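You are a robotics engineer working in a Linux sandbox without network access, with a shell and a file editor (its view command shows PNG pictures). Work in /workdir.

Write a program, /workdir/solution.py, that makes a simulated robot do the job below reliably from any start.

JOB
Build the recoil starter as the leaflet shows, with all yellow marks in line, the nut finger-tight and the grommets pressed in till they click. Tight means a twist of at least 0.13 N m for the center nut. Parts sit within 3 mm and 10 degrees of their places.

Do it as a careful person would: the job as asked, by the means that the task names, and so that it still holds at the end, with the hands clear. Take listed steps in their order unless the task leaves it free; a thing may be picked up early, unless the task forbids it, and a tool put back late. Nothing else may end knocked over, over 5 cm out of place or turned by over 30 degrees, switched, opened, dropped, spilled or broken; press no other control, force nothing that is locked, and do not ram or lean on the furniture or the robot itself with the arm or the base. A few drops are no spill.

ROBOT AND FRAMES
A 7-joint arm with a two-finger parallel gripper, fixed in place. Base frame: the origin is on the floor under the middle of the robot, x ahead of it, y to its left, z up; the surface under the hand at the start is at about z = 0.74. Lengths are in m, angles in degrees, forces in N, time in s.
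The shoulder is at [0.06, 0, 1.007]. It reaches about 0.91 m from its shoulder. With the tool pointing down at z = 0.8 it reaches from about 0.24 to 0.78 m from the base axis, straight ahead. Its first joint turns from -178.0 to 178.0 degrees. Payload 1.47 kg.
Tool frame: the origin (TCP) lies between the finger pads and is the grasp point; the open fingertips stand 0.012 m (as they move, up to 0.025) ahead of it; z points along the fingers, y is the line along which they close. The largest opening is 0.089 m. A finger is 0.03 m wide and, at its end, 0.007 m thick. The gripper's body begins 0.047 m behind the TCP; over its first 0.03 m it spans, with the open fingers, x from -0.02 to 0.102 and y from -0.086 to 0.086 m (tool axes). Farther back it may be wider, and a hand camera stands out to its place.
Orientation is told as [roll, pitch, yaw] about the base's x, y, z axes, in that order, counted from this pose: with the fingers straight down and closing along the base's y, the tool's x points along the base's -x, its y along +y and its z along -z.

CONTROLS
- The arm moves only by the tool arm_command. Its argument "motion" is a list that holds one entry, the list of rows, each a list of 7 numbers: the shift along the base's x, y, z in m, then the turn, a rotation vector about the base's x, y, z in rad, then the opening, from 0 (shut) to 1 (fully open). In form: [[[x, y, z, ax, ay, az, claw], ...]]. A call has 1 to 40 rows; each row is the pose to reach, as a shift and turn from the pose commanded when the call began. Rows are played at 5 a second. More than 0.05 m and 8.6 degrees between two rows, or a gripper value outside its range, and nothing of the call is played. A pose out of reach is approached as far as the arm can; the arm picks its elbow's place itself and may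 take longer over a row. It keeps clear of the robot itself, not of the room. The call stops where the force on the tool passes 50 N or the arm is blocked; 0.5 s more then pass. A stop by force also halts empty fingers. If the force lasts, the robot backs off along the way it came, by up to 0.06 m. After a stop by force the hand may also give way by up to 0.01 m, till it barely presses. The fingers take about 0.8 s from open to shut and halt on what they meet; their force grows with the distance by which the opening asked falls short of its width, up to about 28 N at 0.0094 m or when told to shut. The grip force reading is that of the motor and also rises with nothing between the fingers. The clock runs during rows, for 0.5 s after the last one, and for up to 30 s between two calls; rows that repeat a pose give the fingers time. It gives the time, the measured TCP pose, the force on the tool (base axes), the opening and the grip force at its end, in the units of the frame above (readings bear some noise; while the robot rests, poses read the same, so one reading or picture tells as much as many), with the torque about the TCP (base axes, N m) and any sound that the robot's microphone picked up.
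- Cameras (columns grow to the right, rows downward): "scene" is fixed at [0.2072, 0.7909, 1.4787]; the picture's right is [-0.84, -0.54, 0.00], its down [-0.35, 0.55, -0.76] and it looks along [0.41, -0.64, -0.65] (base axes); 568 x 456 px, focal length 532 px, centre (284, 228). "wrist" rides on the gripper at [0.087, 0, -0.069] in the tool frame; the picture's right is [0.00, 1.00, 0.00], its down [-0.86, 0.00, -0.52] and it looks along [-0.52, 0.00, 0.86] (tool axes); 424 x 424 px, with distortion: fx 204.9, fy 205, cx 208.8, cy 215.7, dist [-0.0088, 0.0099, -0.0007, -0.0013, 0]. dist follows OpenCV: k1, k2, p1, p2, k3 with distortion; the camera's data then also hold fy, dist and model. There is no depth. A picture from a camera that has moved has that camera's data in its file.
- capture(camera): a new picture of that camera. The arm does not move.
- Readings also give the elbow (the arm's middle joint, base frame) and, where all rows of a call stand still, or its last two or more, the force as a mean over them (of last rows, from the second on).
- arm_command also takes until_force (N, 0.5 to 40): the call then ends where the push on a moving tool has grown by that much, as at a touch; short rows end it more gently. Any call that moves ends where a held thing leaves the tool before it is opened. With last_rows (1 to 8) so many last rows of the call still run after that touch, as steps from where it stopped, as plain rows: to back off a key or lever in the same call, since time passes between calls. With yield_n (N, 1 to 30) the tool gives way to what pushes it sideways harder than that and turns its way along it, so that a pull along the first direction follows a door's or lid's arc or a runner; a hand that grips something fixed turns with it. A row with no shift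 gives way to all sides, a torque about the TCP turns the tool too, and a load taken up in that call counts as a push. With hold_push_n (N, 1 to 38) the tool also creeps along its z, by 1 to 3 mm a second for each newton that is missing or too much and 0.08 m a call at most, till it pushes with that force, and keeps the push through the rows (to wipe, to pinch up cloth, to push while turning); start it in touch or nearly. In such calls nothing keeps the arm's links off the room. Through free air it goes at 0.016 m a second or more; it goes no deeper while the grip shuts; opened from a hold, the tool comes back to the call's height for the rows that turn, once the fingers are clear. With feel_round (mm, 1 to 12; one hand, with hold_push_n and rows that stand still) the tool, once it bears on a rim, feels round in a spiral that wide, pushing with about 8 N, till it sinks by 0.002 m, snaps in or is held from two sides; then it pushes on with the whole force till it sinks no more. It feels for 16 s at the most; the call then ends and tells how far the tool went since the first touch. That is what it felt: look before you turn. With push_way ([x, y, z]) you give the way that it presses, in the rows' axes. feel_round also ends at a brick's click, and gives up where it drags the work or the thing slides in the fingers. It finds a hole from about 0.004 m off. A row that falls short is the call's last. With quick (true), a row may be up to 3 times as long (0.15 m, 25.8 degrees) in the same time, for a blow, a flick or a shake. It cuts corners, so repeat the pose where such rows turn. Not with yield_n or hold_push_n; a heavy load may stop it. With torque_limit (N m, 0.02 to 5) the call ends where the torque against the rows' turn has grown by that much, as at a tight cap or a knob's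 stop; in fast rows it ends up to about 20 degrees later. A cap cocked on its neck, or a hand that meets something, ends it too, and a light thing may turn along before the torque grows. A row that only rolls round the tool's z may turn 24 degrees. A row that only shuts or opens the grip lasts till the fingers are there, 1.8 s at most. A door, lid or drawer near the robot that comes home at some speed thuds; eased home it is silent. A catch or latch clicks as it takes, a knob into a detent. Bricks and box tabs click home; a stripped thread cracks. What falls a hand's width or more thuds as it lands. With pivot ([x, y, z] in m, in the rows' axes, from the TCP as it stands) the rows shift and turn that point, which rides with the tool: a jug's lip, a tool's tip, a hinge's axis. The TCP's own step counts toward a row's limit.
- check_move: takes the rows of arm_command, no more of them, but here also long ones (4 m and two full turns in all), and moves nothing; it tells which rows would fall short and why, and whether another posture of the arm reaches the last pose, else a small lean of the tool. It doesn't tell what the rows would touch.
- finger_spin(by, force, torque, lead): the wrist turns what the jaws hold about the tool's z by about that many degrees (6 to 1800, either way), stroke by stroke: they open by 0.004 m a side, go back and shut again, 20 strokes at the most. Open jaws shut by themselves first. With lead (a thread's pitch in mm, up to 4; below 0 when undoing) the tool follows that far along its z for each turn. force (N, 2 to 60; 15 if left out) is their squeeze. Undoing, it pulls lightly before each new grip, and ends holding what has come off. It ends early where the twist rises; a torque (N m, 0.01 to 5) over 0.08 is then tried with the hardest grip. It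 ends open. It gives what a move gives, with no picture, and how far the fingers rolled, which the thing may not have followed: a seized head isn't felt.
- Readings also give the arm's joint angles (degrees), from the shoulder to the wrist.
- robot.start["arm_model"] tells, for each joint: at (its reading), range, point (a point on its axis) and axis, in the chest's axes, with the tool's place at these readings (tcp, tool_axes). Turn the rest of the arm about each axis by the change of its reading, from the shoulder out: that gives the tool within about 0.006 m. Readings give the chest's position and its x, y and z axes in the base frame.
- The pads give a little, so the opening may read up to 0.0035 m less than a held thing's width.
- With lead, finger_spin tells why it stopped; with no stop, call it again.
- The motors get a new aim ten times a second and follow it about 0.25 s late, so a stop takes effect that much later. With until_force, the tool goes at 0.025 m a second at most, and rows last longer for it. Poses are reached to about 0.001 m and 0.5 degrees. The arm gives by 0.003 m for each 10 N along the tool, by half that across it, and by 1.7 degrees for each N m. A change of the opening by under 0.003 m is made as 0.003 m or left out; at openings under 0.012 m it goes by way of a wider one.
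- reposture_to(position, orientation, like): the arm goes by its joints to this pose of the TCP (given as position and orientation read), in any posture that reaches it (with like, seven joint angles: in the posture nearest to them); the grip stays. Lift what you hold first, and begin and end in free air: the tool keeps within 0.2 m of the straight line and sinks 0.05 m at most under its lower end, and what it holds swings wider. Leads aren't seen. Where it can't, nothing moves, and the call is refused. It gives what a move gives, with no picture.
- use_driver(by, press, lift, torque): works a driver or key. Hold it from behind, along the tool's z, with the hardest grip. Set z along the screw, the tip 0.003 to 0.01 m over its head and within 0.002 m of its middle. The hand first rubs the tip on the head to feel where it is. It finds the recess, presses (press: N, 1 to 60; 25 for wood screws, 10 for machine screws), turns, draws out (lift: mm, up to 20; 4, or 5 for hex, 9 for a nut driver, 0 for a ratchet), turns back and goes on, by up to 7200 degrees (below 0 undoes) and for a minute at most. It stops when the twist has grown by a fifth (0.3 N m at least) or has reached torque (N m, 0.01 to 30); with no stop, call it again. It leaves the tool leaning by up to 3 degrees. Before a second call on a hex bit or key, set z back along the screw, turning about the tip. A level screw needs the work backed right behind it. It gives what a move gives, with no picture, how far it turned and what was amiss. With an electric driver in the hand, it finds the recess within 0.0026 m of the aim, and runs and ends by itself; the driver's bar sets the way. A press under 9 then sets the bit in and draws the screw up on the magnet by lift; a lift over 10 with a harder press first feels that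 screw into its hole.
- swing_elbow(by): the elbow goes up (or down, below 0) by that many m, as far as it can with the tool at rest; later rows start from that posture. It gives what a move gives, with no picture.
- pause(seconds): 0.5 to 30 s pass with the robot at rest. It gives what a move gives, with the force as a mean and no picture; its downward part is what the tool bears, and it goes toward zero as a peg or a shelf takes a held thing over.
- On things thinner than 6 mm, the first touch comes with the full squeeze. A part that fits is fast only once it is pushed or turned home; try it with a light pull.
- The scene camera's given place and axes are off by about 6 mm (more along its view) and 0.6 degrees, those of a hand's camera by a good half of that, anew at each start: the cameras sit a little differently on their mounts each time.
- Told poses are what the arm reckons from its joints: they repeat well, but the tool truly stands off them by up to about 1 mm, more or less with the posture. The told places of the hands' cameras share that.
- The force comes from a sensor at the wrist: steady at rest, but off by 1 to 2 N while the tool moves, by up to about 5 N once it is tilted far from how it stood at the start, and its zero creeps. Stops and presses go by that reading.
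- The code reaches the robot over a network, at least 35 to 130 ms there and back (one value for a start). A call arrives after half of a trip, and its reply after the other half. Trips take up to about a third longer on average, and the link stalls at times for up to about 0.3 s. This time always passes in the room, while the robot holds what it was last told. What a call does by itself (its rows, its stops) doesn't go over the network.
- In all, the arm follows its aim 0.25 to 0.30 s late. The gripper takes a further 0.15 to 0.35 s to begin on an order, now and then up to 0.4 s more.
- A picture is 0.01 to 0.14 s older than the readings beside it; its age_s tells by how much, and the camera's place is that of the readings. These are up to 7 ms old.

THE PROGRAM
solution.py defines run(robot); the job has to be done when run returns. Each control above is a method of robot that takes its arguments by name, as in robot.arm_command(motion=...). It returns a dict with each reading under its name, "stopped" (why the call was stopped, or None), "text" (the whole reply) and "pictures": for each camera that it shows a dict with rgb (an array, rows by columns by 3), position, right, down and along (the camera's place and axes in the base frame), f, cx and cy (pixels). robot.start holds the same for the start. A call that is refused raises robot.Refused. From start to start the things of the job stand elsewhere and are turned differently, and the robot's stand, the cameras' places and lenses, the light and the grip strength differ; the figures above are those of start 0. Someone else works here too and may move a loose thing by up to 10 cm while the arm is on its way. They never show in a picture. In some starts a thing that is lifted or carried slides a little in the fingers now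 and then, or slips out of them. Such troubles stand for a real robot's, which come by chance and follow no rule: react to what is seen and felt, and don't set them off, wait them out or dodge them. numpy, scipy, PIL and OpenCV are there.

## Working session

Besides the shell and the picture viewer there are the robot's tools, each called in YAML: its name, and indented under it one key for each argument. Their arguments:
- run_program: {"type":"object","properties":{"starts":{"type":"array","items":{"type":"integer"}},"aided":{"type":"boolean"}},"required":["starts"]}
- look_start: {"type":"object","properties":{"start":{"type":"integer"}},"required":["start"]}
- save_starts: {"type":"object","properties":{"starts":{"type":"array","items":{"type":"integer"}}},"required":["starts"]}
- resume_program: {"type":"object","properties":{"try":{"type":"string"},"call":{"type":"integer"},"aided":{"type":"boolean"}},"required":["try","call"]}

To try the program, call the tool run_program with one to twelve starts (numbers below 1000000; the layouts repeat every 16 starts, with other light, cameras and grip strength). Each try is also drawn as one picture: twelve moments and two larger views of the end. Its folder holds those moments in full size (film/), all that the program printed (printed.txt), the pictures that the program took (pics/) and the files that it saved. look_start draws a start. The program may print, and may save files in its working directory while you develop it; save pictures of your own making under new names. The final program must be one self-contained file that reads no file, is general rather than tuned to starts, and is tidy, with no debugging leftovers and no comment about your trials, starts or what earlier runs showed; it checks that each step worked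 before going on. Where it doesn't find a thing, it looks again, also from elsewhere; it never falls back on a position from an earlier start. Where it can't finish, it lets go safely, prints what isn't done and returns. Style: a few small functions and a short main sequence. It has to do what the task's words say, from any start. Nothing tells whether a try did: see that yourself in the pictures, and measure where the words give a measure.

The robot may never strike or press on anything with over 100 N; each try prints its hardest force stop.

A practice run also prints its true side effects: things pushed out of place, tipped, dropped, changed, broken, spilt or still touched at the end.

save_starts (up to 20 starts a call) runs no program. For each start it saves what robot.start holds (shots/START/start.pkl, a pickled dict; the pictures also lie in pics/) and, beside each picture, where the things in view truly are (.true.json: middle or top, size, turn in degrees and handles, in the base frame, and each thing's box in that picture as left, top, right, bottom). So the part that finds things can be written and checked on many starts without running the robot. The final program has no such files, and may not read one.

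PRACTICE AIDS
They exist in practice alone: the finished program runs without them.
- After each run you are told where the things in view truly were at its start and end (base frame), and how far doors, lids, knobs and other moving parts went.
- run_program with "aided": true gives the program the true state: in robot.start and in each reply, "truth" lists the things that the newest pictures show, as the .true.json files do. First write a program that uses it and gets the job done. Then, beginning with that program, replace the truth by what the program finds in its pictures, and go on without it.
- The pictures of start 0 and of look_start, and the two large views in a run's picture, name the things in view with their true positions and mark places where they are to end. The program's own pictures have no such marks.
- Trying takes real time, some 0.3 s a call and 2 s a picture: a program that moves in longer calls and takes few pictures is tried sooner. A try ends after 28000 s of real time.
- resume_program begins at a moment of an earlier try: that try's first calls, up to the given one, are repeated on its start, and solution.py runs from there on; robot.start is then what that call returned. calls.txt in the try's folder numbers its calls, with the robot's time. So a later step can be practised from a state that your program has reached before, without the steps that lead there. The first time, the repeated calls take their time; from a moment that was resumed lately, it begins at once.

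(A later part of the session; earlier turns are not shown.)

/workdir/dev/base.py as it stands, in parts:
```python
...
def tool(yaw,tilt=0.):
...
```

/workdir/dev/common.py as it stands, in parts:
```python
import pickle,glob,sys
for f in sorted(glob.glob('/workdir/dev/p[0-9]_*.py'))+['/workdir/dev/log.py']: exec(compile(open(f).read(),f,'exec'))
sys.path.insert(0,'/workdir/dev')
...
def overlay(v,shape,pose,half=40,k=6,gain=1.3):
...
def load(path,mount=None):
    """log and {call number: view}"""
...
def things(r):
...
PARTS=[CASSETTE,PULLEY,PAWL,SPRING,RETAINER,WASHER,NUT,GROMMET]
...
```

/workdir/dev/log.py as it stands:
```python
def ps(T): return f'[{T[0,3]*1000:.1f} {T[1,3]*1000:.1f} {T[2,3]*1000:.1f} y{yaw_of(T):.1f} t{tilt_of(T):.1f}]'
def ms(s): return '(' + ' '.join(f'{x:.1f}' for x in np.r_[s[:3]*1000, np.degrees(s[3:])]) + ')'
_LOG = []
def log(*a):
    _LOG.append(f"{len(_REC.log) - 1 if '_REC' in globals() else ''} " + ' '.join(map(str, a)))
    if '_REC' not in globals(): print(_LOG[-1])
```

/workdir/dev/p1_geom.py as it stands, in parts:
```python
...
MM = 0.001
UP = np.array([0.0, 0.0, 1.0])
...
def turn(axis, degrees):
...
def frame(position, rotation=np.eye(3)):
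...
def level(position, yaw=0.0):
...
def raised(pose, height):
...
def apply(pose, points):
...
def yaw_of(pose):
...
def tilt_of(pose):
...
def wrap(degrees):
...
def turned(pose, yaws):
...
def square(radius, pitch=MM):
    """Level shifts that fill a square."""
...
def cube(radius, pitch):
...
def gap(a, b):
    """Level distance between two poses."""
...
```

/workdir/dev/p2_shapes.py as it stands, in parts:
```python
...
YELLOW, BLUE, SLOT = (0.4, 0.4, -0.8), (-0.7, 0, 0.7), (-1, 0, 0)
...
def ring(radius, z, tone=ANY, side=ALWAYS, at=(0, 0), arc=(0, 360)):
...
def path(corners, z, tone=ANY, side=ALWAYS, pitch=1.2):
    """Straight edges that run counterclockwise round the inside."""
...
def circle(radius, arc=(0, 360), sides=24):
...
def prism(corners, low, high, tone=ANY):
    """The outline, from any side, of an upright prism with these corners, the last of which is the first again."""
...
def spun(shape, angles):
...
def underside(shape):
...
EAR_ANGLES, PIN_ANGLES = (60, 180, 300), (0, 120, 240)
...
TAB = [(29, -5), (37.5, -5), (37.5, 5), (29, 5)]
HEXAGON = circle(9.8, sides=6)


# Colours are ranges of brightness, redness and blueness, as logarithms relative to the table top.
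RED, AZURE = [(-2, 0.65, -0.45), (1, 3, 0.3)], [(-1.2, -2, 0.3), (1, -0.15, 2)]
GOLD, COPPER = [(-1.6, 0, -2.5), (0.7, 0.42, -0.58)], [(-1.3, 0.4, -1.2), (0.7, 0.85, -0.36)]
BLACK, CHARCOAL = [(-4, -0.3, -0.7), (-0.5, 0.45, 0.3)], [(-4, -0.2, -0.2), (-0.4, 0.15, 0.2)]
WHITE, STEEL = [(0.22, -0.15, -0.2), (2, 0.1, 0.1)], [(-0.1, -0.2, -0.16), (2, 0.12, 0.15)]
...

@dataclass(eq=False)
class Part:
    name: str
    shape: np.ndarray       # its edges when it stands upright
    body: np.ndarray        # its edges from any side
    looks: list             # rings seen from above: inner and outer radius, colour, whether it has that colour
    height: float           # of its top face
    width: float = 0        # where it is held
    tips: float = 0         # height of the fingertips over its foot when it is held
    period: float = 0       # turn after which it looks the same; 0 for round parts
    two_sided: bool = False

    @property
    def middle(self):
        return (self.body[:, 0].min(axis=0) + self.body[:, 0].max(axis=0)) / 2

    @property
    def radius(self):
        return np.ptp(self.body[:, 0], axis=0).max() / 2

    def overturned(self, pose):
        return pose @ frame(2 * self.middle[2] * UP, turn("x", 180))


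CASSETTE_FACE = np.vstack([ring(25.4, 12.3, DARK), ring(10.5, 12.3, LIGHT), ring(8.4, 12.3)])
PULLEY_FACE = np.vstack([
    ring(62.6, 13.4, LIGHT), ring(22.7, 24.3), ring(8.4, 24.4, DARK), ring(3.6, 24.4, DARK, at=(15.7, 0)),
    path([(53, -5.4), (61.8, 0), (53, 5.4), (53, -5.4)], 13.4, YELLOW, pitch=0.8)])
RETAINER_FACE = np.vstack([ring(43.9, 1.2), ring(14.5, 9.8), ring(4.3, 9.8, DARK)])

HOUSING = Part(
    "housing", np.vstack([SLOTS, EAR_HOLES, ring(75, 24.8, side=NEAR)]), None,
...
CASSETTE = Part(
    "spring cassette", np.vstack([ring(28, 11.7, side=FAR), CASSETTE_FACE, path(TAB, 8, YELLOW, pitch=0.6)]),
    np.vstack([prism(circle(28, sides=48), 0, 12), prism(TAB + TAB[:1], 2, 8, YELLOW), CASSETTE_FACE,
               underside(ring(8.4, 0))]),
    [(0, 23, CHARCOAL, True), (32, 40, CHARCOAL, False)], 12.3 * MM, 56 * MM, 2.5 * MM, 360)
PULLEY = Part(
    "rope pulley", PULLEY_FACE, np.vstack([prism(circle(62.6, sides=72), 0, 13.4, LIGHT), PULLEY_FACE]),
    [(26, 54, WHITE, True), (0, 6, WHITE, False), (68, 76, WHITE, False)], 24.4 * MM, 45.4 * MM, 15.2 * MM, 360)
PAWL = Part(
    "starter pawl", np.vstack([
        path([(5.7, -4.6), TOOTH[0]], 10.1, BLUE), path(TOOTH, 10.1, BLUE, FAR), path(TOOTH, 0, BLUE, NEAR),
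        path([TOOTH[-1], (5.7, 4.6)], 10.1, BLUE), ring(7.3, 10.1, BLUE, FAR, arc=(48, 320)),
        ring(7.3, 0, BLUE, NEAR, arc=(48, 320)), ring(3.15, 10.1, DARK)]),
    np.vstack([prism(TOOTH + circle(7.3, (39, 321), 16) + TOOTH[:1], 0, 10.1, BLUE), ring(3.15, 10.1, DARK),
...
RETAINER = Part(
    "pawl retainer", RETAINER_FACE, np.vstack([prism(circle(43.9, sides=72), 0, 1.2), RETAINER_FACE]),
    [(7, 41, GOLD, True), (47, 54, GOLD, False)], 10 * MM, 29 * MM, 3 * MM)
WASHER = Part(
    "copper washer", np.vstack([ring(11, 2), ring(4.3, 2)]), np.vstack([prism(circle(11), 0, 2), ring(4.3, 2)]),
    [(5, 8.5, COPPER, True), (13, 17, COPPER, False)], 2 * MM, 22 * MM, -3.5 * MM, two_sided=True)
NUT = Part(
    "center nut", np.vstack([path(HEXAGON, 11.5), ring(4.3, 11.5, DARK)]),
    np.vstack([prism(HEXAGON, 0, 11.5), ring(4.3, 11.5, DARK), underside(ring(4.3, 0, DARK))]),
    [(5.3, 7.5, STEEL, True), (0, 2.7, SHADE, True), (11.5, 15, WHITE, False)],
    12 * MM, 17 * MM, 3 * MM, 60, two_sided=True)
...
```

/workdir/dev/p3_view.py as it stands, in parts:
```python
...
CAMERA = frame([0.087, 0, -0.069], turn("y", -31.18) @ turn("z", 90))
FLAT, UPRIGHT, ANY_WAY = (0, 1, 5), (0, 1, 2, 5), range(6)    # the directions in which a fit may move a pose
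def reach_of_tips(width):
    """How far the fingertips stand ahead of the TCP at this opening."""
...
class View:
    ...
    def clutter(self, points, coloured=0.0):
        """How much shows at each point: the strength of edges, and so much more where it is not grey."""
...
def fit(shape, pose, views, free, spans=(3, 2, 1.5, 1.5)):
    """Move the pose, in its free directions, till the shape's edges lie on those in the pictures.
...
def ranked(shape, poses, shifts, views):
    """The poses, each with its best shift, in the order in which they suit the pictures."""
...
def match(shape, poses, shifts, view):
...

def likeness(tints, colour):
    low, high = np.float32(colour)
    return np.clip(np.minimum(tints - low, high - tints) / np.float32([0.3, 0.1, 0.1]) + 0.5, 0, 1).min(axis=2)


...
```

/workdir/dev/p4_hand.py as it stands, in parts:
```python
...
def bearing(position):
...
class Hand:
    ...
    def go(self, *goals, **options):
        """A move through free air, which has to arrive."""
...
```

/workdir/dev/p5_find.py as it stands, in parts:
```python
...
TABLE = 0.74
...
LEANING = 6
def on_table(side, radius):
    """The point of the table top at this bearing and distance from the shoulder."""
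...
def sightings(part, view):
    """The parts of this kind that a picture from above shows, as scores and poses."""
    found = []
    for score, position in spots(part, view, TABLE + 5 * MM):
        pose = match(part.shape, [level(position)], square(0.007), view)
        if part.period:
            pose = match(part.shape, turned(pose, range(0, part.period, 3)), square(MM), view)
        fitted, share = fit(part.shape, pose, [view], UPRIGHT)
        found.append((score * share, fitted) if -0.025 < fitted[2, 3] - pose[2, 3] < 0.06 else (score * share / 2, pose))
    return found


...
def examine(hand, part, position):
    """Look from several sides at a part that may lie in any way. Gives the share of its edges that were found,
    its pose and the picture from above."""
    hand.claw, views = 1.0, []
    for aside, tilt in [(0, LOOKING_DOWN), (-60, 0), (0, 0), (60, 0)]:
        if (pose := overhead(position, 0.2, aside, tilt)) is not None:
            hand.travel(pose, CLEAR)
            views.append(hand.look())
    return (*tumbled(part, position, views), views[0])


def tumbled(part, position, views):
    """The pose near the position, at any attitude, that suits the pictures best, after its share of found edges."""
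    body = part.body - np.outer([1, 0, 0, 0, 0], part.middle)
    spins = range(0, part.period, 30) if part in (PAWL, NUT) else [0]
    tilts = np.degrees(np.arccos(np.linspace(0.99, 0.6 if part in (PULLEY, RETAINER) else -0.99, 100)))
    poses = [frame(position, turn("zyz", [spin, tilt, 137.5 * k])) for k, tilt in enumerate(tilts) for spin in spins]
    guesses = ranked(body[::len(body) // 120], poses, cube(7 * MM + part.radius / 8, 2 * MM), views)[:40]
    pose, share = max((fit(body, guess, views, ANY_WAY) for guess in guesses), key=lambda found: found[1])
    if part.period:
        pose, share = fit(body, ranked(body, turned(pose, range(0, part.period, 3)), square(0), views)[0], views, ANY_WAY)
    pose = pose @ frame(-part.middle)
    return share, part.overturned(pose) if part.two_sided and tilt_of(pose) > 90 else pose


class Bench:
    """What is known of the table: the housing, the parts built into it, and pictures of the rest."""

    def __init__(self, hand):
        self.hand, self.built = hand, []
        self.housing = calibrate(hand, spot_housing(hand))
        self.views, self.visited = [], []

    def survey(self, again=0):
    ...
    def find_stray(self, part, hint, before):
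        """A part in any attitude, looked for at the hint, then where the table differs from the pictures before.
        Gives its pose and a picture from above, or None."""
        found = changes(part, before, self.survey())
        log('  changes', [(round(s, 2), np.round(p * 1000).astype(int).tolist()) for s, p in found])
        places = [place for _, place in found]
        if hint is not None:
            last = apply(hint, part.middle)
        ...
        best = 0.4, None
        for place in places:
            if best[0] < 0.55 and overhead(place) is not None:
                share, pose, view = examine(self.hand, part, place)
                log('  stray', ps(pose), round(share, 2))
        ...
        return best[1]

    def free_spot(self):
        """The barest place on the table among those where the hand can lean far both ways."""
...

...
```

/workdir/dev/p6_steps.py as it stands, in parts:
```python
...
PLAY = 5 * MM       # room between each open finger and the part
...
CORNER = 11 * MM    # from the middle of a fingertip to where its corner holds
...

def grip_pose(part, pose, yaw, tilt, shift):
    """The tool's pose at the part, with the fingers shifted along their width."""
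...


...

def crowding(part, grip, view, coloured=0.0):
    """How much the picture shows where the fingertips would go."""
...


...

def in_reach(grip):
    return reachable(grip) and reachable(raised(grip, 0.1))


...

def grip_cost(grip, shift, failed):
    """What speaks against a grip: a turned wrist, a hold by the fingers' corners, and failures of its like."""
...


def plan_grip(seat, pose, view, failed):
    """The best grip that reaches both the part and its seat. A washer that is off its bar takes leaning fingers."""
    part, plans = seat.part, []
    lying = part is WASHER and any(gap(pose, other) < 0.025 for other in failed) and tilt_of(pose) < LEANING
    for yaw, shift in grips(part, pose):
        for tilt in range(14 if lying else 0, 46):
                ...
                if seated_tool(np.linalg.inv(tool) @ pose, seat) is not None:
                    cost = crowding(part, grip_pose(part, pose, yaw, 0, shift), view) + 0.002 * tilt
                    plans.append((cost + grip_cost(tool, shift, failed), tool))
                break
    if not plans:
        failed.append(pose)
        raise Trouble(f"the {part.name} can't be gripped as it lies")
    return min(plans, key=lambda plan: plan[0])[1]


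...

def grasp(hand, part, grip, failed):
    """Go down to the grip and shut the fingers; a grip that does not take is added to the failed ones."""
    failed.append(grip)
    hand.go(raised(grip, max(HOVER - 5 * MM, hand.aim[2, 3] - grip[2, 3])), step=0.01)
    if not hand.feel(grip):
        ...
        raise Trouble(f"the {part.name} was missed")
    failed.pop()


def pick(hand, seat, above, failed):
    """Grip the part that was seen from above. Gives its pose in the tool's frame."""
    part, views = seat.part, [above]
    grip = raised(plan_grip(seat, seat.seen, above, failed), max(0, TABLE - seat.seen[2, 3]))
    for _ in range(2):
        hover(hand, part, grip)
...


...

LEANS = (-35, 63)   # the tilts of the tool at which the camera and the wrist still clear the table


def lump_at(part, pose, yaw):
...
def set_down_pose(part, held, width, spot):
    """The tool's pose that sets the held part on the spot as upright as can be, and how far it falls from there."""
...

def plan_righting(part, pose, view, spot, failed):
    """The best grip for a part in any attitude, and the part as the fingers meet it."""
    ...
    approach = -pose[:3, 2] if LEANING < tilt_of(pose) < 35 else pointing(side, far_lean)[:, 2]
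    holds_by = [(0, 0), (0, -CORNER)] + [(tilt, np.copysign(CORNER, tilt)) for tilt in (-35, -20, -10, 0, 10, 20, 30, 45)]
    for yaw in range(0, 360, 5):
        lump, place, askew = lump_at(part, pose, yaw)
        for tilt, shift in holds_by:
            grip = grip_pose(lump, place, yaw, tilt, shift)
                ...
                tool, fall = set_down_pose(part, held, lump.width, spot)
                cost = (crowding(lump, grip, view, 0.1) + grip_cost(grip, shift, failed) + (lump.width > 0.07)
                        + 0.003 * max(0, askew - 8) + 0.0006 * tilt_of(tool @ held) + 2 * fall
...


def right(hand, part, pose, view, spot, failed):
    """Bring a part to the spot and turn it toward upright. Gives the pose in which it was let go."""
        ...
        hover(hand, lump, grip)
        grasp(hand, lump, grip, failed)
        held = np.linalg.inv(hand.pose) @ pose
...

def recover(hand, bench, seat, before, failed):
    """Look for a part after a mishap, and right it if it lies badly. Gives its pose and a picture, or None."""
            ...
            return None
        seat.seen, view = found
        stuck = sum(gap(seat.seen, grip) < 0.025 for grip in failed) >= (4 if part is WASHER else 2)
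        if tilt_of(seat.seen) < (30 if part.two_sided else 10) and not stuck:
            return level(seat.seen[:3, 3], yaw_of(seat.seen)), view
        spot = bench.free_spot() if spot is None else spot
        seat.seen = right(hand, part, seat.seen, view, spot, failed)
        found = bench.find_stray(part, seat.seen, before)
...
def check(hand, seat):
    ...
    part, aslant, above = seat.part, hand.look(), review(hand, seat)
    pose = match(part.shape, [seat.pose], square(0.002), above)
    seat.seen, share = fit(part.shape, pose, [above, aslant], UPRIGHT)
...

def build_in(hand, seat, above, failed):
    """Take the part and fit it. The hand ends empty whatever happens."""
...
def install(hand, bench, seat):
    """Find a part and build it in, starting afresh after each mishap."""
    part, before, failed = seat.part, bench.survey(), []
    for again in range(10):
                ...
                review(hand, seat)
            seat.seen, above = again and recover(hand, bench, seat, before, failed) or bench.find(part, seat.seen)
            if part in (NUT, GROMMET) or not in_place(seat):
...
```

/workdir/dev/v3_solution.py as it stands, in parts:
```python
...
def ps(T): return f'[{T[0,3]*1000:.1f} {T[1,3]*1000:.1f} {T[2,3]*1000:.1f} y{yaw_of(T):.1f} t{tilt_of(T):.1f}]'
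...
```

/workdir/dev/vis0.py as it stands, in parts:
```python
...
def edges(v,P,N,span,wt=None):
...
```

View /tmp/a.png

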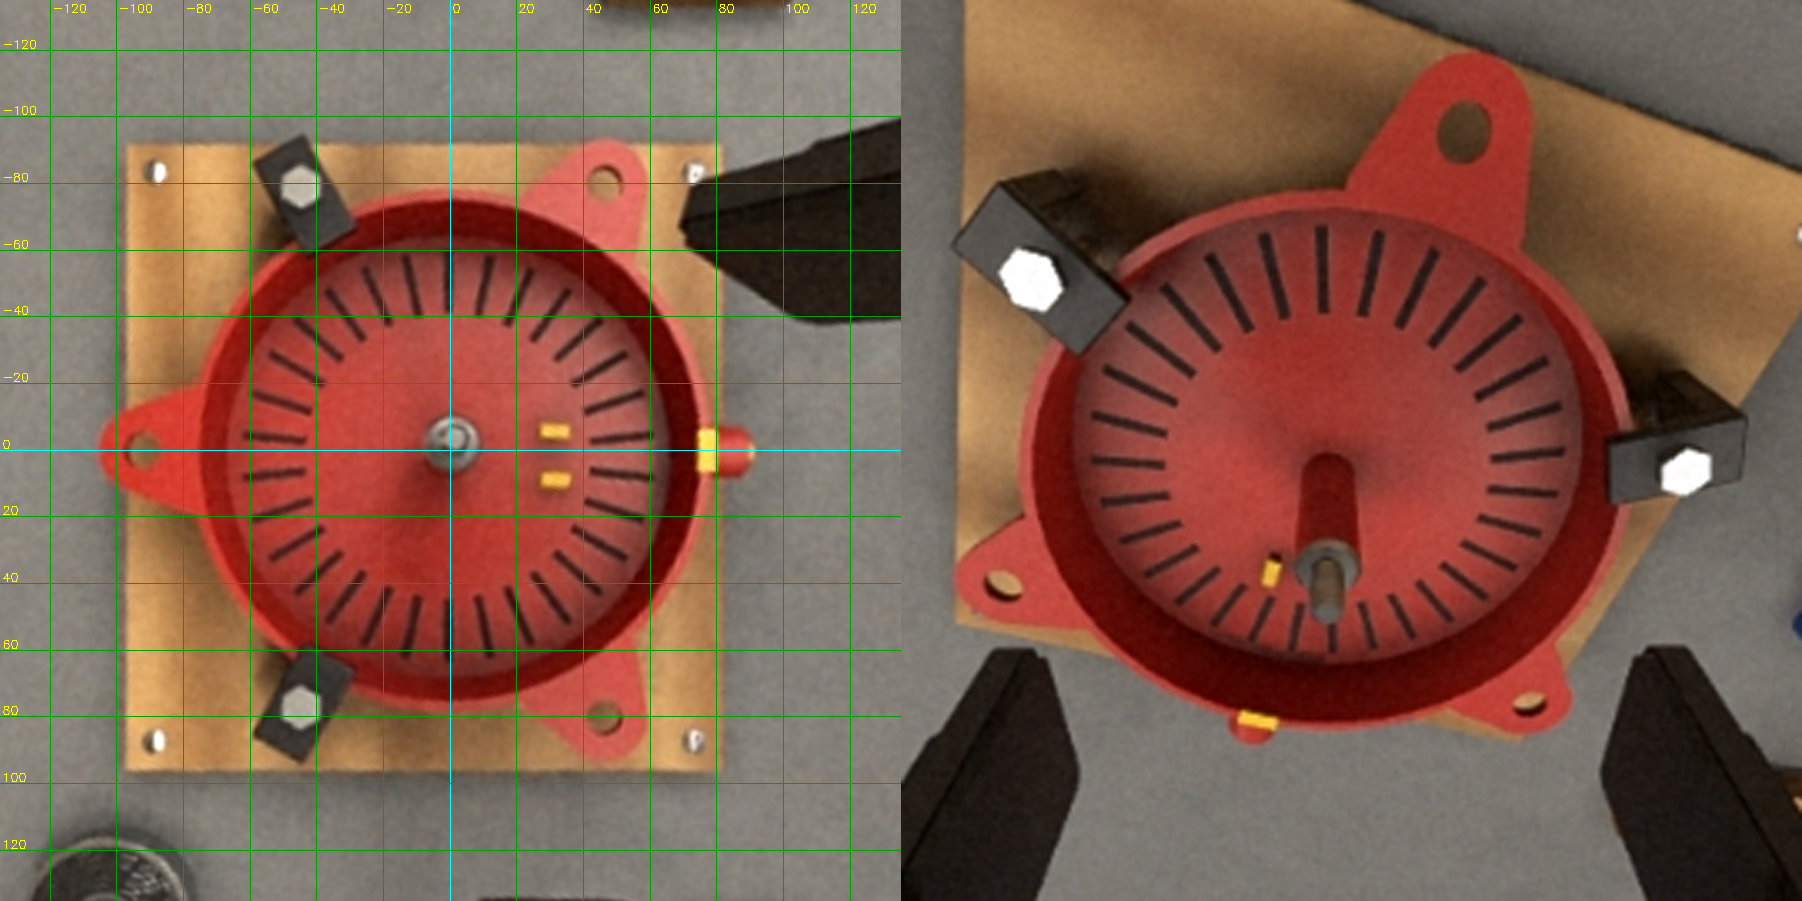

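```bash
cd /workdir; cat > dev/ed.py <<'E'
def sub(f,a,b,n=1):
    f='/workdir/dev/'+f; s=open(f).read(); assert s.count(a)==n,(f,a,s.count(a)); open(f,'w').write(s.replace(a,b))
def cut(f,a,b,new):
    f='/workdir/dev/'+f; s=open(f).read(); i=s.index(a); j=s.index(b,i) if b else len(s); open(f,'w').write(s[:i]+new+s[j:])
E
python3 - <<'E'
import sys; sys.path.insert(0,'/workdir/dev')
from ed import *
sub('p2_shapes.py','''HEXAGON = circle(9.8, sides=6)
''','''HEXAGON = circle(9.8, sides=6)
FIXTURE = np.vstack([    # points on the tops of the rim, the post, the ears, the clamps and the base board
    np.vstack([ring(76.5, 24.8), ring(8, 24.8, at=(84, 0)), ring(8, 50), ring(4, 62),
               spun(np.vstack([ring(12, 24.8, at=(x, 0)) for x in (86, 93)]), EAR_ANGLES),
               spun(path([(72, -8), (102, -8), (102, 8), (72, 8), (72, -8)], 39, pitch=4), (120, 240))])[:, 0],
    square(0.102, 6 * MM) + [-9 * MM, 0, -3.5 * MM]])
''')
cut('p5_find.py','def tumbled','class Bench','''def best_turn(shape, period, pose, shifts, views):
    """The pose, turned about the part's own axis as it suits the pictures best."""
    return ranked(shape, turned(pose, range(0, period or 1, 3)), shifts, views)[0]


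def tumbled(part, position, views):
    """The pose on or near the position, at any attitude, that suits the pictures best, and its share of found edges."""
    body = part.body - np.outer([1, 0, 0, 0, 0], part.middle)
    spins = range(0, part.period, 30) if part in (PAWL, NUT) else [0]
    tilts = np.degrees(np.arccos(np.linspace(0.99, 0.6 if part in (PULLEY, RETAINER) else -0.99, 100)))
    attitudes = [turn("zyz", [spin, tilt, 137.5 * k]) for k, tilt in enumerate(tilts) for spin in spins]
    poses = [frame(position + lift * UP, axes) for axes in attitudes
             for lift in np.arange(0, max(MM, np.max(body[:, 0] @ -axes[2]) - 5 * MM), 0.016)]
    guesses = ranked(body[::len(body) // 120], poses, cube(7 * MM + part.radius / 8, 2 * MM), views)[:40]
    pose = max((fit(body, guess, views, ANY_WAY) for guess in guesses), key=lambda f: f[1])[0] @ frame(-part.middle)
    guesses = [best_turn(part.body, part.period, p, square(0), views) for p in (pose, part.overturned(pose))]
    pose, share = max((fit(part.body, guess, views, ANY_WAY) for guess in guesses), key=lambda f: f[1])
    return part.overturned(pose) if part.two_sided and tilt_of(pose) > 90 else pose, share


''')
sub('p5_find.py','''Gives the share of its edges that were found,
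    its pose and the picture from above."""''','''Gives its pose, the share of its edges
    that were found and the picture from above."""''')
sub('p5_find.py','share, pose, view = examine','pose, share, view = examine')
sub('p5_find.py','''        if part.period:
            pose = match(part.shape, turned(pose, range(0, part.period, 3)), square(MM), view)
''','''        pose = best_turn(part.shape, part.period, pose, square(MM), [view])
''')
s=open('/workdir/dev/p5_find.py').read(); i=s.index('def best_turn'); j=s.index('def tumbled'); bt=s[i:j]
sub('p5_find.py',bt,''); sub('p3_view.py','def likeness',bt+'def likeness')
sub('p5_find.py','''    def free_spot(self):''','''    def obstacles(self):
        """Points on the housing and on what is built into it."""
        return np.vstack([apply(self.housing, FIXTURE)] + [apply(s.pose, s.part.body[:, 0]) for s in self.built])

    def free_spot(self):''')
f='p6_steps.py'
cut(f,'def crowding','def in_reach','')
cut(f,'def grip_cost','def plan_grip','')
sub(f,'def grip_pose','''@dataclass
class Site:
    """What is known of the surroundings of a part that is to be gripped."""
    obstacles: np.ndarray
    failed: list                # grips that did not take
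    above: View = None

    def failures(self, pose):
        return sum(gap(pose, grip) < 0.025 for grip in self.failed)

    def crowding(self, part, grip, coloured=0.0):
        """How much the picture shows where the fingertips would go."""
        points = np.array([(x * MM, side * (part.width / 2 + y * MM), reach_of_tips(part.width))
                           for x in range(-16, 17) for y in range(3, 14) for side in (1, -1)])
        return np.sqrt(np.mean(self.above.clutter(apply(grip, points), coloured) ** 2))

    def overlap(self, part, grip):
        """How deep the open fingers would stand in an obstacle."""
        x, y, z = apply(np.linalg.inv(grip), self.obstacles).T
        aside, behind = abs(y) - part.width / 2, reach_of_tips(part.width) - z
        outside = PLAY + np.interp(behind, [0, 0.03, 0.045], [0.008, 0.012, 0.045])
        return max(0, np.min([0.016 - abs(x), aside, outside - aside, behind / 2], axis=0).max())

    def cost(self, part, grip, shift):
        """What speaks against a grip: obstacles, failures of its like, a hold by the corners and a turned wrist."""
        repeats = sum((grip[:3, 1] @ other[:3, 1]) ** 4 / (1 + (gap(grip, other) / 0.012) ** 2) for other in self.failed)
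        twist = abs(wrap(yaw_of(grip) - bearing(grip[:3, 3])))
        return 25 * self.overlap(part, grip) + 0.06 * repeats + abs(shift) / 2 + 0.00004 * twist


def grip_pose''')
sub(f,'def plan_grip(seat, pose, view, failed):','def plan_grip(seat, site):')
sub(f,'''    part, plans = seat.part, []
    lying = part is WASHER and any(gap(pose, other) < 0.025 for other in failed) and tilt_of(pose) < LEANING
''','''    part, pose, plans = seat.part, seat.seen, []
    lying = part is WASHER and site.failures(pose) and tilt_of(pose) < LEANING
''')
sub(f,'''                    cost = crowding(part, grip_pose(part, pose, yaw, 0, shift), view) + 0.002 * tilt
                    plans.append((cost + grip_cost(tool, shift, failed), tool))
''','''                    cost = site.crowding(part, grip_pose(part, pose, yaw, 0, shift)) + site.cost(part, tool, shift)
                    plans.append((cost + 0.002 * tilt, tool))
''')
sub(f,'        failed.append(pose)\n','        site.failed += [pose] * 2\n')
sub(f,'def grasp(hand, part, grip, failed):','def grasp(hand, part, grip, site):')
sub(f,'    failed.append(grip)\n','    site.failed.append(grip)\n')
sub(f,'    failed.pop()\n','    site.failed.pop()\n')
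sub(f,'''def pick(hand, seat, above, failed):
    """Grip the part that was seen from above. Gives its pose in the tool's frame."""
    part, views = seat.part, [above]
    grip = raised(plan_grip(seat, seat.seen, above, failed), max(0, TABLE - seat.seen[2, 3]))
''','''def pick(hand, seat, site):
    """Grip the part that was seen from above. Gives its pose in the tool's frame."""
    part, views = seat.part, [site.above]
    grip = raised(plan_grip(seat, site), max(0, TABLE - seat.seen[2, 3]))
''')
sub(f,'plan_grip(seat, seat.seen, above, failed)','plan_grip(seat, site)')
sub(f,'grasp(hand, part, grip, failed)','grasp(hand, part, grip, site)')
sub(f,'grasp(hand, lump, grip, failed)','grasp(hand, lump, grip, site)')
sub(f,'plan_righting(part, pose, view, spot, failed)','plan_righting(part, pose, site, spot)',2)
sub(f,'(crowding(lump, grip, view, 0.1) + grip_cost(grip, shift, failed) +','(site.crowding(lump, grip, 0.1) + site.cost(lump, grip, shift) +')
sub(f,'''    holds_by = [(0, 0), (0, -CORNER)] + [(tilt, np.copysign(CORNER, tilt)) for tilt in (-35, -20, -10, 0, 10, 20, 30, 45)]
''','')
sub(f,'for tilt, shift in holds_by:','for tilt, shift in HOLDS:')
sub(f,'''still clear the table
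''','''still clear the table
HOLDS = [(0, 0), (0, -CORNER)] + [(tilt, np.copysign(CORNER, tilt)) for tilt in (-35, -20, -10, 0, 10, 20, 30, 45, 58)]
''')
sub(f,'def right(hand, part, pose, view, spot, failed):','def right(hand, part, pose, site, spot):')
sub(f,'''def recover(hand, bench, seat, before, failed):''','def recover(hand, bench, seat, site, before):')
sub(f,'''        seat.seen, view = found
        stuck = sum(gap(seat.seen, grip) < 0.025 for grip in failed) >= (4 if part is WASHER else 2)
''','''        seat.seen, site.above = found
        stuck = site.failures(seat.seen) >= (4 if part is WASHER else 2)
''')
sub(f,'yaw_of(seat.seen)), view\n','yaw_of(seat.seen)), site.above\n')
sub(f,'right(hand, part, seat.seen, view, spot, failed)','right(hand, part, seat.seen, site, spot)')
sub(f,'pose = match(part.shape, [seat.pose], square(0.002), above)','pose = best_turn(part.shape, part.period, seat.pose, square(0.002), [above])')
sub(f,'def build_in(hand, seat, above, failed):','def build_in(hand, seat, site):')
sub(f,'pick(hand, seat, above, failed)','pick(hand, seat, site)')
sub(f,'part, before, failed = seat.part, bench.survey(), []','part, site, before = seat.part, Site(bench.obstacles(), []), bench.survey()')
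sub(f,'seat.seen, above = again and recover(hand, bench, seat, before, failed) or','seat.seen, site.above = again and recover(hand, bench, seat, site, before) or')
sub(f,'build_in(hand, seat, above, failed)','build_in(hand, seat, site)')
E
cat > dev/t_tumble.py <<'E'
exec(open('/workdir/dev/common.py').read())
import time,re
for arg in sys.argv[1:]:
    run,ns=arg.split(':'); path=glob.glob(f'/workdir/runs/{run}')[0]; L,V=load(path)
    notes=open(path+'/notes.txt').read().split('\n')
    x,y,z,yaw=[float(t) for t in re.findall(r'\[(\d+\.\d) (\d+\.\d) (\d+\.\d) y(-?\d+\.\d)',notes[0])[0]]; H=level(np.array([x,y,z])/1000,yaw)
    for n in map(int,ns.split(',')):
        name=[l for l in notes if '==' in l and int(l.split()[0])<n][-1]; part=[p for p in PARTS if p.name in name][0]
        views=[V[i] for i in V if n-8<i<=n]; pos=apply(views[0].tool@CAMERA,np.array([0,0,.2]))
        t=time.time(); pose,share=tumbled(part,pos,views)
        tr=[(t_['centre'],t_['yaw'],t_['tilt']) for t_ in things(L[n][2]) if t_['name']==part.name and np.hypot(*(np.array(t_['centre'])-pos)[:2])<.04]
        print(run,n,np.round(pos*1000),ps(pose),round(share,2),np.round(apply(pose,part.middle)*1000),tr,round(time.time()-t))
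        if share>.4:
            site=Site(apply(H,FIXTURE),[],views[0]); spot=on_table(-25,.51)
            for _ in range(2):
                try: grip,lump=plan_righting(part,pose,site,spot)
                except Trouble as e: print(e); break
                site.failed.append(grip); tool,fall=set_down_pose(part,np.linalg.inv(grip)@pose,lump.width,spot)
                print('    ',ps(grip),round(lump.width*1000),round(lump.tips*1000,1),'ov',round(site.overlap(lump,grip)*1000,1),'res',round(tilt_of(tool@np.linalg.inv(grip)@pose)),round(fall*1000))
E
timeout 570 python3 dev/t_tumble.py 018_start96:64 018_start97:56,85,143,203 018_start98:56,64 018_start99:64,201 018_start100:56,152 018_start101:236,435,607
```

```text
018_start96 64 [678. -83. 745.] [672.4 -79.8 767.8 y-93.4 t81.3] 0.25 [678. -85. 766.] [([0.67, -0.084, 0.764], -93.0, 90)] 6
018_start97 56 [712.   3. 746.] [689.4 16.1 756.6 y-167.1 t164.9] 0.68 [683.  15. 752.] [([0.682, 0.014, 0.748], 104.0, 169)] 6
     [687.4 15.8 764.1 y155.0 t180.0] 57 -3.7 ov 0 res 105 0
     [678.5 9.4 764.1 y-145.0 t180.0] 57 -5.1 ov 0 res 103 0
018_start97 85 [ 522. -216.  767.] [530.9 -233.8 757.4 y8.6 t164.8] 0.66 [ 537. -233.  753.] [([0.539, -0.232, 0.748], -81.0, 169)] 5
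     [538.7 -237.3 771.0 y-35.0 t145.0] 57 -1.8 ov 0 res 72 0
     [541.6 -222.8 768.0 y-130.0 t122.0] 57 -3.3 ov 0 res 75 0
018_start97 143 [ 522. -216.  768.] [527.5 -220.5 766.3 y70.6 t89.6] 0.49 [ 523. -216.  770.] [([0.527, -0.217, 0.771], -109.0, 90)] 6
     [508.3 -217.1 783.5 y-5.0 t122.0] 57 -7.8 ov 0 res 14 0
     [523.1 -219.9 784.8 y-35.0 t160.0] 56 -7.7 ov 0 res 38 0
018_start97 203 [ 523. -215.  757.] [521.9 -212.3 739.5 y119.9 t1.9] 0.83 [ 519. -208.  746.] [([0.519, -0.207, 0.75], -150.0, 0)] 6
     [517.8 -208.3 759.8 y15.0 t180.0] 66 -2.0 ov 0 res 1 0
     [521.7 -212.1 761.8 y-75.0 t180.0] 56 -6.3 ov 0 res 1 0
018_start98 56 [720.  30. 746.] [717.6 32.7 761.9 y142.7 t157.1] 0.19 [716.  34. 754.] [([0.713, 0.069, 0.754], -41.0, 9)] 5
018_start98 64 [715.  72. 752.] [717.4 75.1 744.8 y-132.0 t9.3] 0.79 [714.  71. 750.] [([0.713, 0.069, 0.754], -41.0, 9)] 5
     [717.0 58.8 766.3 y90.0 t180.0] 57 -6.7 ov 0 res 2 0
     [717.0 76.9 768.6 y90.0 t170.0] 57 -6.7 ov 0 res 2 0
018_start99 64 [655. 160. 763.] [658.8 160.1 750.8 y-178.8 t0.3] 0.87 [654. 160. 757.] [([0.653, 0.16, 0.761], -89.0, 0)] 5
     [648.2 168.7 773.8 y-40.0 t180.0] 56 -6.1 ov 0 res 0 0
     [654.7 170.5 771.8 y85.0 t180.0] 66 -1.9 ov 0.4 res 0 0
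018_start99 201 [659. 156. 757.] [644.1 155.5 751.0 y169.9 t0.3] 0.85 [639. 156. 757.] [([0.638, 0.156, 0.761], -100.0, 0)] 5
     [639.1 157.4 771.9 y90.0 t180.0] 66 -2.0 ov 0 res 0 0
     [634.5 171.5 772.7 y-70.0 t180.0] 63 -1.5 ov 0 res 0 0
018_start100 56 [744.  34. 746.] [752.5 33.2 739.3 y178.6 t0.3] 0.9 [748.  33. 745.] [([0.747, 0.033, 0.75], -92.0, 0)] 5
     [755.4 33.2 766.2 y0.0 t160.0] 56 -6.1 ov 0 res 0 0
     [747.6 33.8 760.3 y-85.0 t180.0] 66 -2.0 ov 0 res 0 0
018_start100 152 [636. 200. 757.] [640.7 200.9 750.5 y-85.4 t0.3] 0.77 [641. 196. 757.] [([0.641, 0.194, 0.761], 4.0, 0)] 4
     [641.4 200.0 773.5 y-45.0 t180.0] 56 -6.1 ov 0 res 0 0
     [646.0 208.4 773.5 y55.0 t180.0] 56 -6.1 ov 0 res 0 0
018_start101 236 [651. 270. 788.] [651.8 270.0 784.9 y-173.6 t16.7] 0.89 [651. 267. 797.] [([0.651, 0.266, 0.796], -82.0, 17)] 22
     [650.6 265.4 828.3 y75.0 t160.0] 45 -4.1 ov 0 res 0 0
     [640.5 257.7 824.7 y30.0 t180.0] 44 0.8 ov 0 res 12 0
018_start101 435 [719.  74. 745.] [719.7 74.2 747.6 y-52.9 t172.7] 0.97 [720.  75. 743.] [([0.719, 0.073, 0.751], -91.0, 7)] 15
     [719.8 75.5 762.5 y95.0 t180.0] 29 4.0 ov 0 res 110 0
     [713.5 66.4 762.5 y55.0 t180.0] 29 4.7 ov 0 res 111 0
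018_start101 607 [803. 442. 745.] [803.9 443.6 758.6 y103.3 t176.6] 0.68 [804. 444. 749.] [([0.804, 0.443, 0.749], -35.0, 180)] 1
     [791.3 436.1 767.5 y30.0 t122.0] 19 -2.7 ov 0 res 90 6
     [795.7 431.0 767.5 y55.0 t122.0] 19 -2.4 ov 0 res 90 5
```

```bash
cd /workdir; cat > /tmp/a.py <<'E'
exec(open('/workdir/dev/common.py').read())
rows=[]
for run,n in [('018_start96',64),('018_start97',143),('018_start97',85)]:
    L,V=load('runs/'+run); views=[V[i] for i in V if n-8<i<=n]; pos=apply(views[0].tool@CAMERA,np.array([0,0,.2]))
    pose,share=tumbled(CASSETTE,pos,views)
    rows.append(np.hstack([overlay(v,CASSETTE.body,pose,48,4) for v in views]))
cv2.imwrite('/tmp/a.png',np.vstack(rows)[...,::-1])
E
timeout 200 python3 /tmp/a.py
```

```text
(no output)
```

View /tmp/a.png

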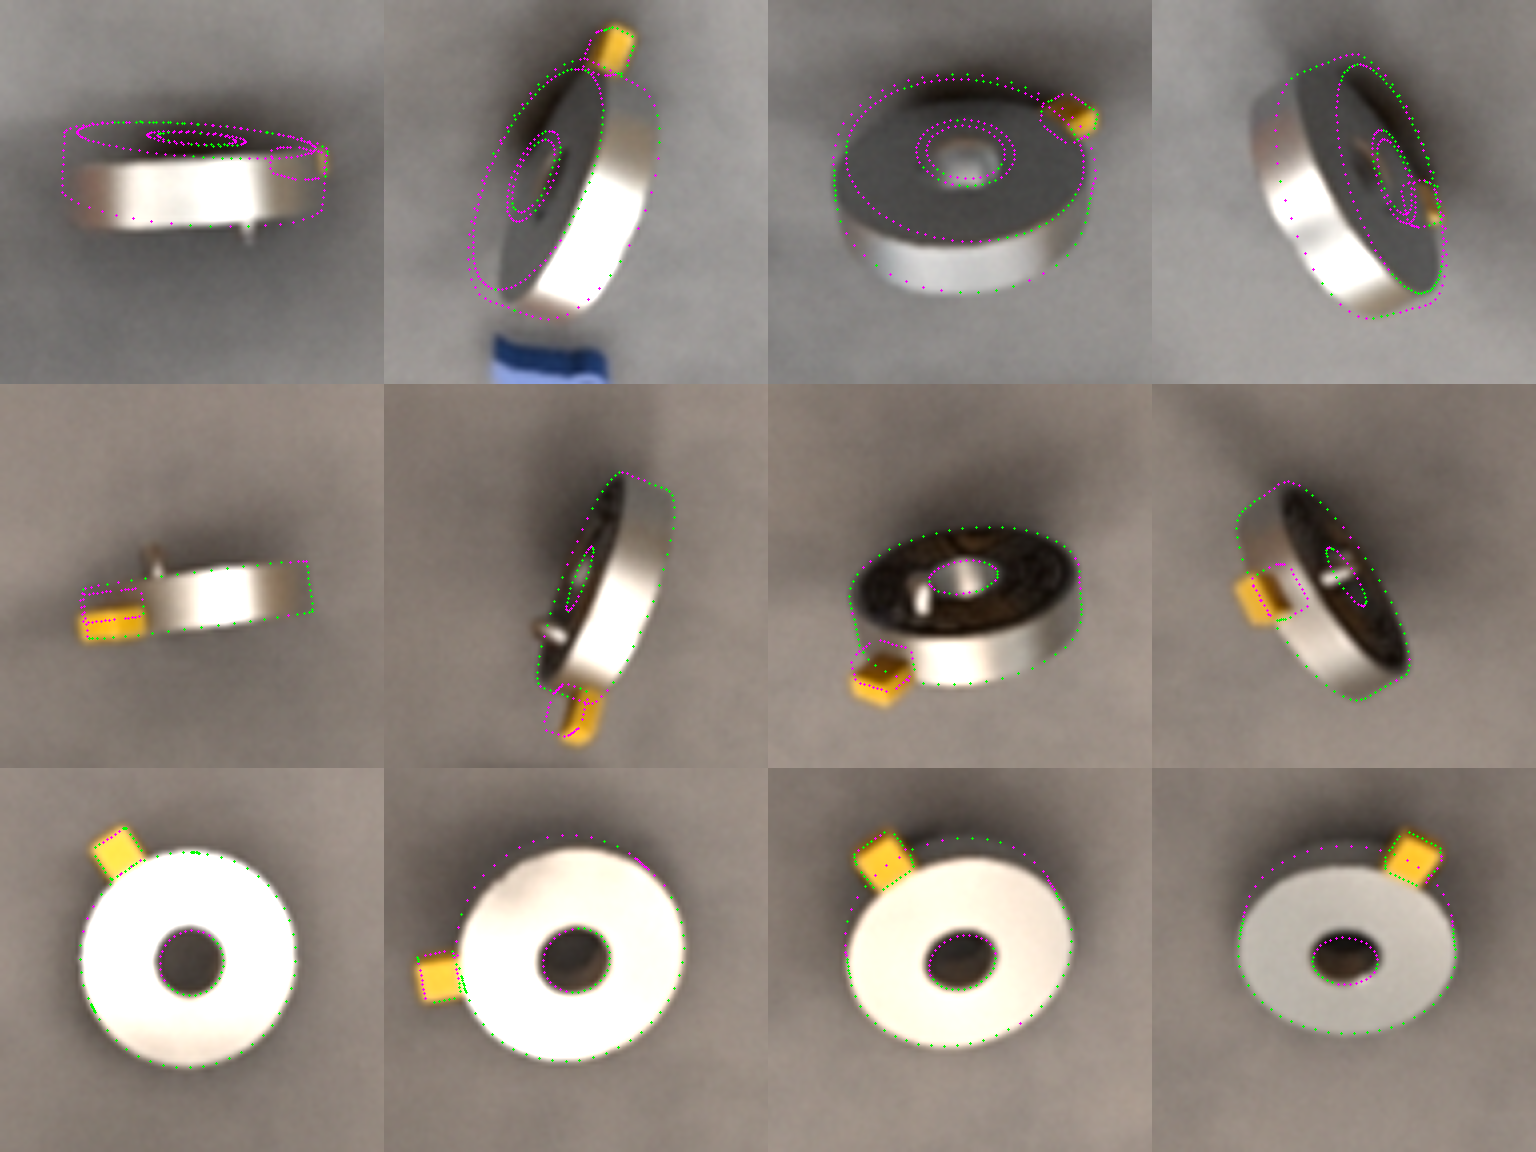

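```bash
cd /workdir; python3 - <<'E'
import sys; sys.path.insert(0,'/workdir/dev')
from ed import *
sub('p2_shapes.py','''    np.vstack([prism(circle(28, sides=48), 0, 12), prism(TAB + TAB[:1], 2, 8, YELLOW), CASSETTE_FACE,
               underside(ring(8.4, 0))]),''','''    np.vstack([prism(circle(28, sides=48), 0, 12), prism(TAB + TAB[:1], 0, 7.5, YELLOW), CASSETTE_FACE, ring(28, 12),
               prism(np.add(circle(1.8, sides=6), (15.7, 0)), 12, 20), underside(ring(8.4, 0)), underside(ring(28, 0))]),''')
sub('p2_shapes.py','frame(2 * self.middle[2] * UP, turn("x", 180))','frame(self.height * UP, turn("x", 180))')
sub('p5_find.py','''    guesses = [best_turn(part.body, part.period, p, square(0), views) for p in (pose, part.overturned(pose))]
''','''    sides = [pose, part.overturned(pose)] if part in (CASSETTE, PAWL) else [pose]
    guesses = [best_turn(part.body, part.period, side, square(0), views) for side in sides]
''')
E
timeout 200 python3 /tmp/a.py; timeout 370 python3 dev/t_tumble.py 018_start96:64 018_start97:56,85,143,203 018_start98:64 018_start99:64 018_start100:56,152 018_start101:435
```

```text
018_start96 64 [678. -83. 745.] [679.9 -80.2 767.5 y-93.5 t89.7] 0.59 [670. -83. 765.] [([0.67, -0.084, 0.764], -93.0, 90)] 9
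     [673.1 -82.1 771.6 y0.0 t180.0] 61 7.4 ov 0 res 55 0
     [660.9 -83.0 771.4 y5.0 t180.0] 61 7.3 ov 0 res 55 0
018_start97 56 [712.   3. 746.] [696.9 0.7 766.3 y168.2 t141.7] 0.18 [693.   8. 759.] [([0.682, 0.014, 0.748], 104.0, 169)] 9
018_start97 85 [ 522. -216.  767.] [531.6 -233.5 756.9 y8.4 t168.3] 0.71 [ 538. -232.  748.] [([0.539, -0.232, 0.748], -81.0, 169)] 7
     [539.2 -236.8 771.0 y-65.0 t145.0] 65 1.1 ov 0 res 79 0
     [542.6 -221.9 767.4 y-130.0 t122.0] 57 -3.9 ov 0 res 78 0
018_start97 143 [ 522. -216.  768.] [527.4 -220.5 765.9 y97.3 t89.5] 0.55 [ 518. -217.  761.] [([0.527, -0.217, 0.771], -109.0, 90)] 8
     [507.9 -217.0 782.8 y-5.0 t122.0] 57 -5.9 ov 0 res 14 0
     [522.8 -219.7 784.2 y-35.0 t160.0] 56 -6.9 ov 0 res 38 0
018_start97 203 [ 523. -215.  757.] [521.7 -212.2 739.8 y119.8 t0.2] 0.88 [ 519. -208.  750.] [([0.519, -0.207, 0.75], -150.0, 0)] 9
     [517.8 -208.2 760.9 y15.0 t180.0] 66 -1.5 ov 0 res 0 0
     [521.7 -212.2 762.9 y-75.0 t180.0] 56 -6.1 ov 0 res 0 0
018_start98 64 [715.  72. 752.] [717.2 75.0 745.1 y-131.5 t8.8] 0.82 [714.  70. 754.] [([0.713, 0.069, 0.754], -41.0, 9)] 9
     [717.0 60.6 766.9 y90.0 t180.0] 56 -7.7 ov 0 res 0 0
     [717.0 78.6 769.2 y90.0 t170.0] 56 -7.7 ov 0 res 0 0
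018_start99 64 [655. 160. 763.] [658.7 160.1 750.9 y-178.6 t0.3] 0.88 [654. 160. 761.] [([0.653, 0.16, 0.761], -89.0, 0)] 10
     [648.3 168.6 773.8 y-40.0 t180.0] 57 -6.1 ov 0 res 0 0
     [654.7 170.7 771.8 y85.0 t180.0] 66 -1.5 ov 0.3 res 0 0
018_start100 56 [744.  34. 746.] [752.5 33.2 739.3 y178.8 t0.4] 0.91 [748.  33. 749.] [([0.747, 0.033, 0.75], -92.0, 0)] 7
     [755.4 33.2 766.1 y0.0 t160.0] 56 -6.3 ov 0 res 0 0
     [747.6 33.6 760.2 y-85.0 t180.0] 66 -1.5 ov 0 res 0 0
018_start100 152 [636. 200. 757.] [640.7 200.8 750.4 y-85.3 t0.3] 0.79 [641. 196. 760.] [([0.641, 0.194, 0.761], 4.0, 0)] 7
     [641.5 200.0 773.5 y-45.0 t180.0] 56 -6.0 ov 0 res 0 0
     [646.2 210.3 773.5 y60.0 t180.0] 56 -6.2 ov 0 res 0 0
018_start101 435 [719.  74. 745.] [719.8 74.5 746.4 y-50.1 t7.1] 0.9 [720.  74. 751.] [([0.719, 0.073, 0.751], -91.0, 7)] 15
     [720.2 79.7 776.3 y85.0 t170.0] 29 -2.9 ov 0 res 0 0
     [719.7 73.3 774.0 y-20.0 t180.0] 29 -0.9 ov 0 res 7 0
```

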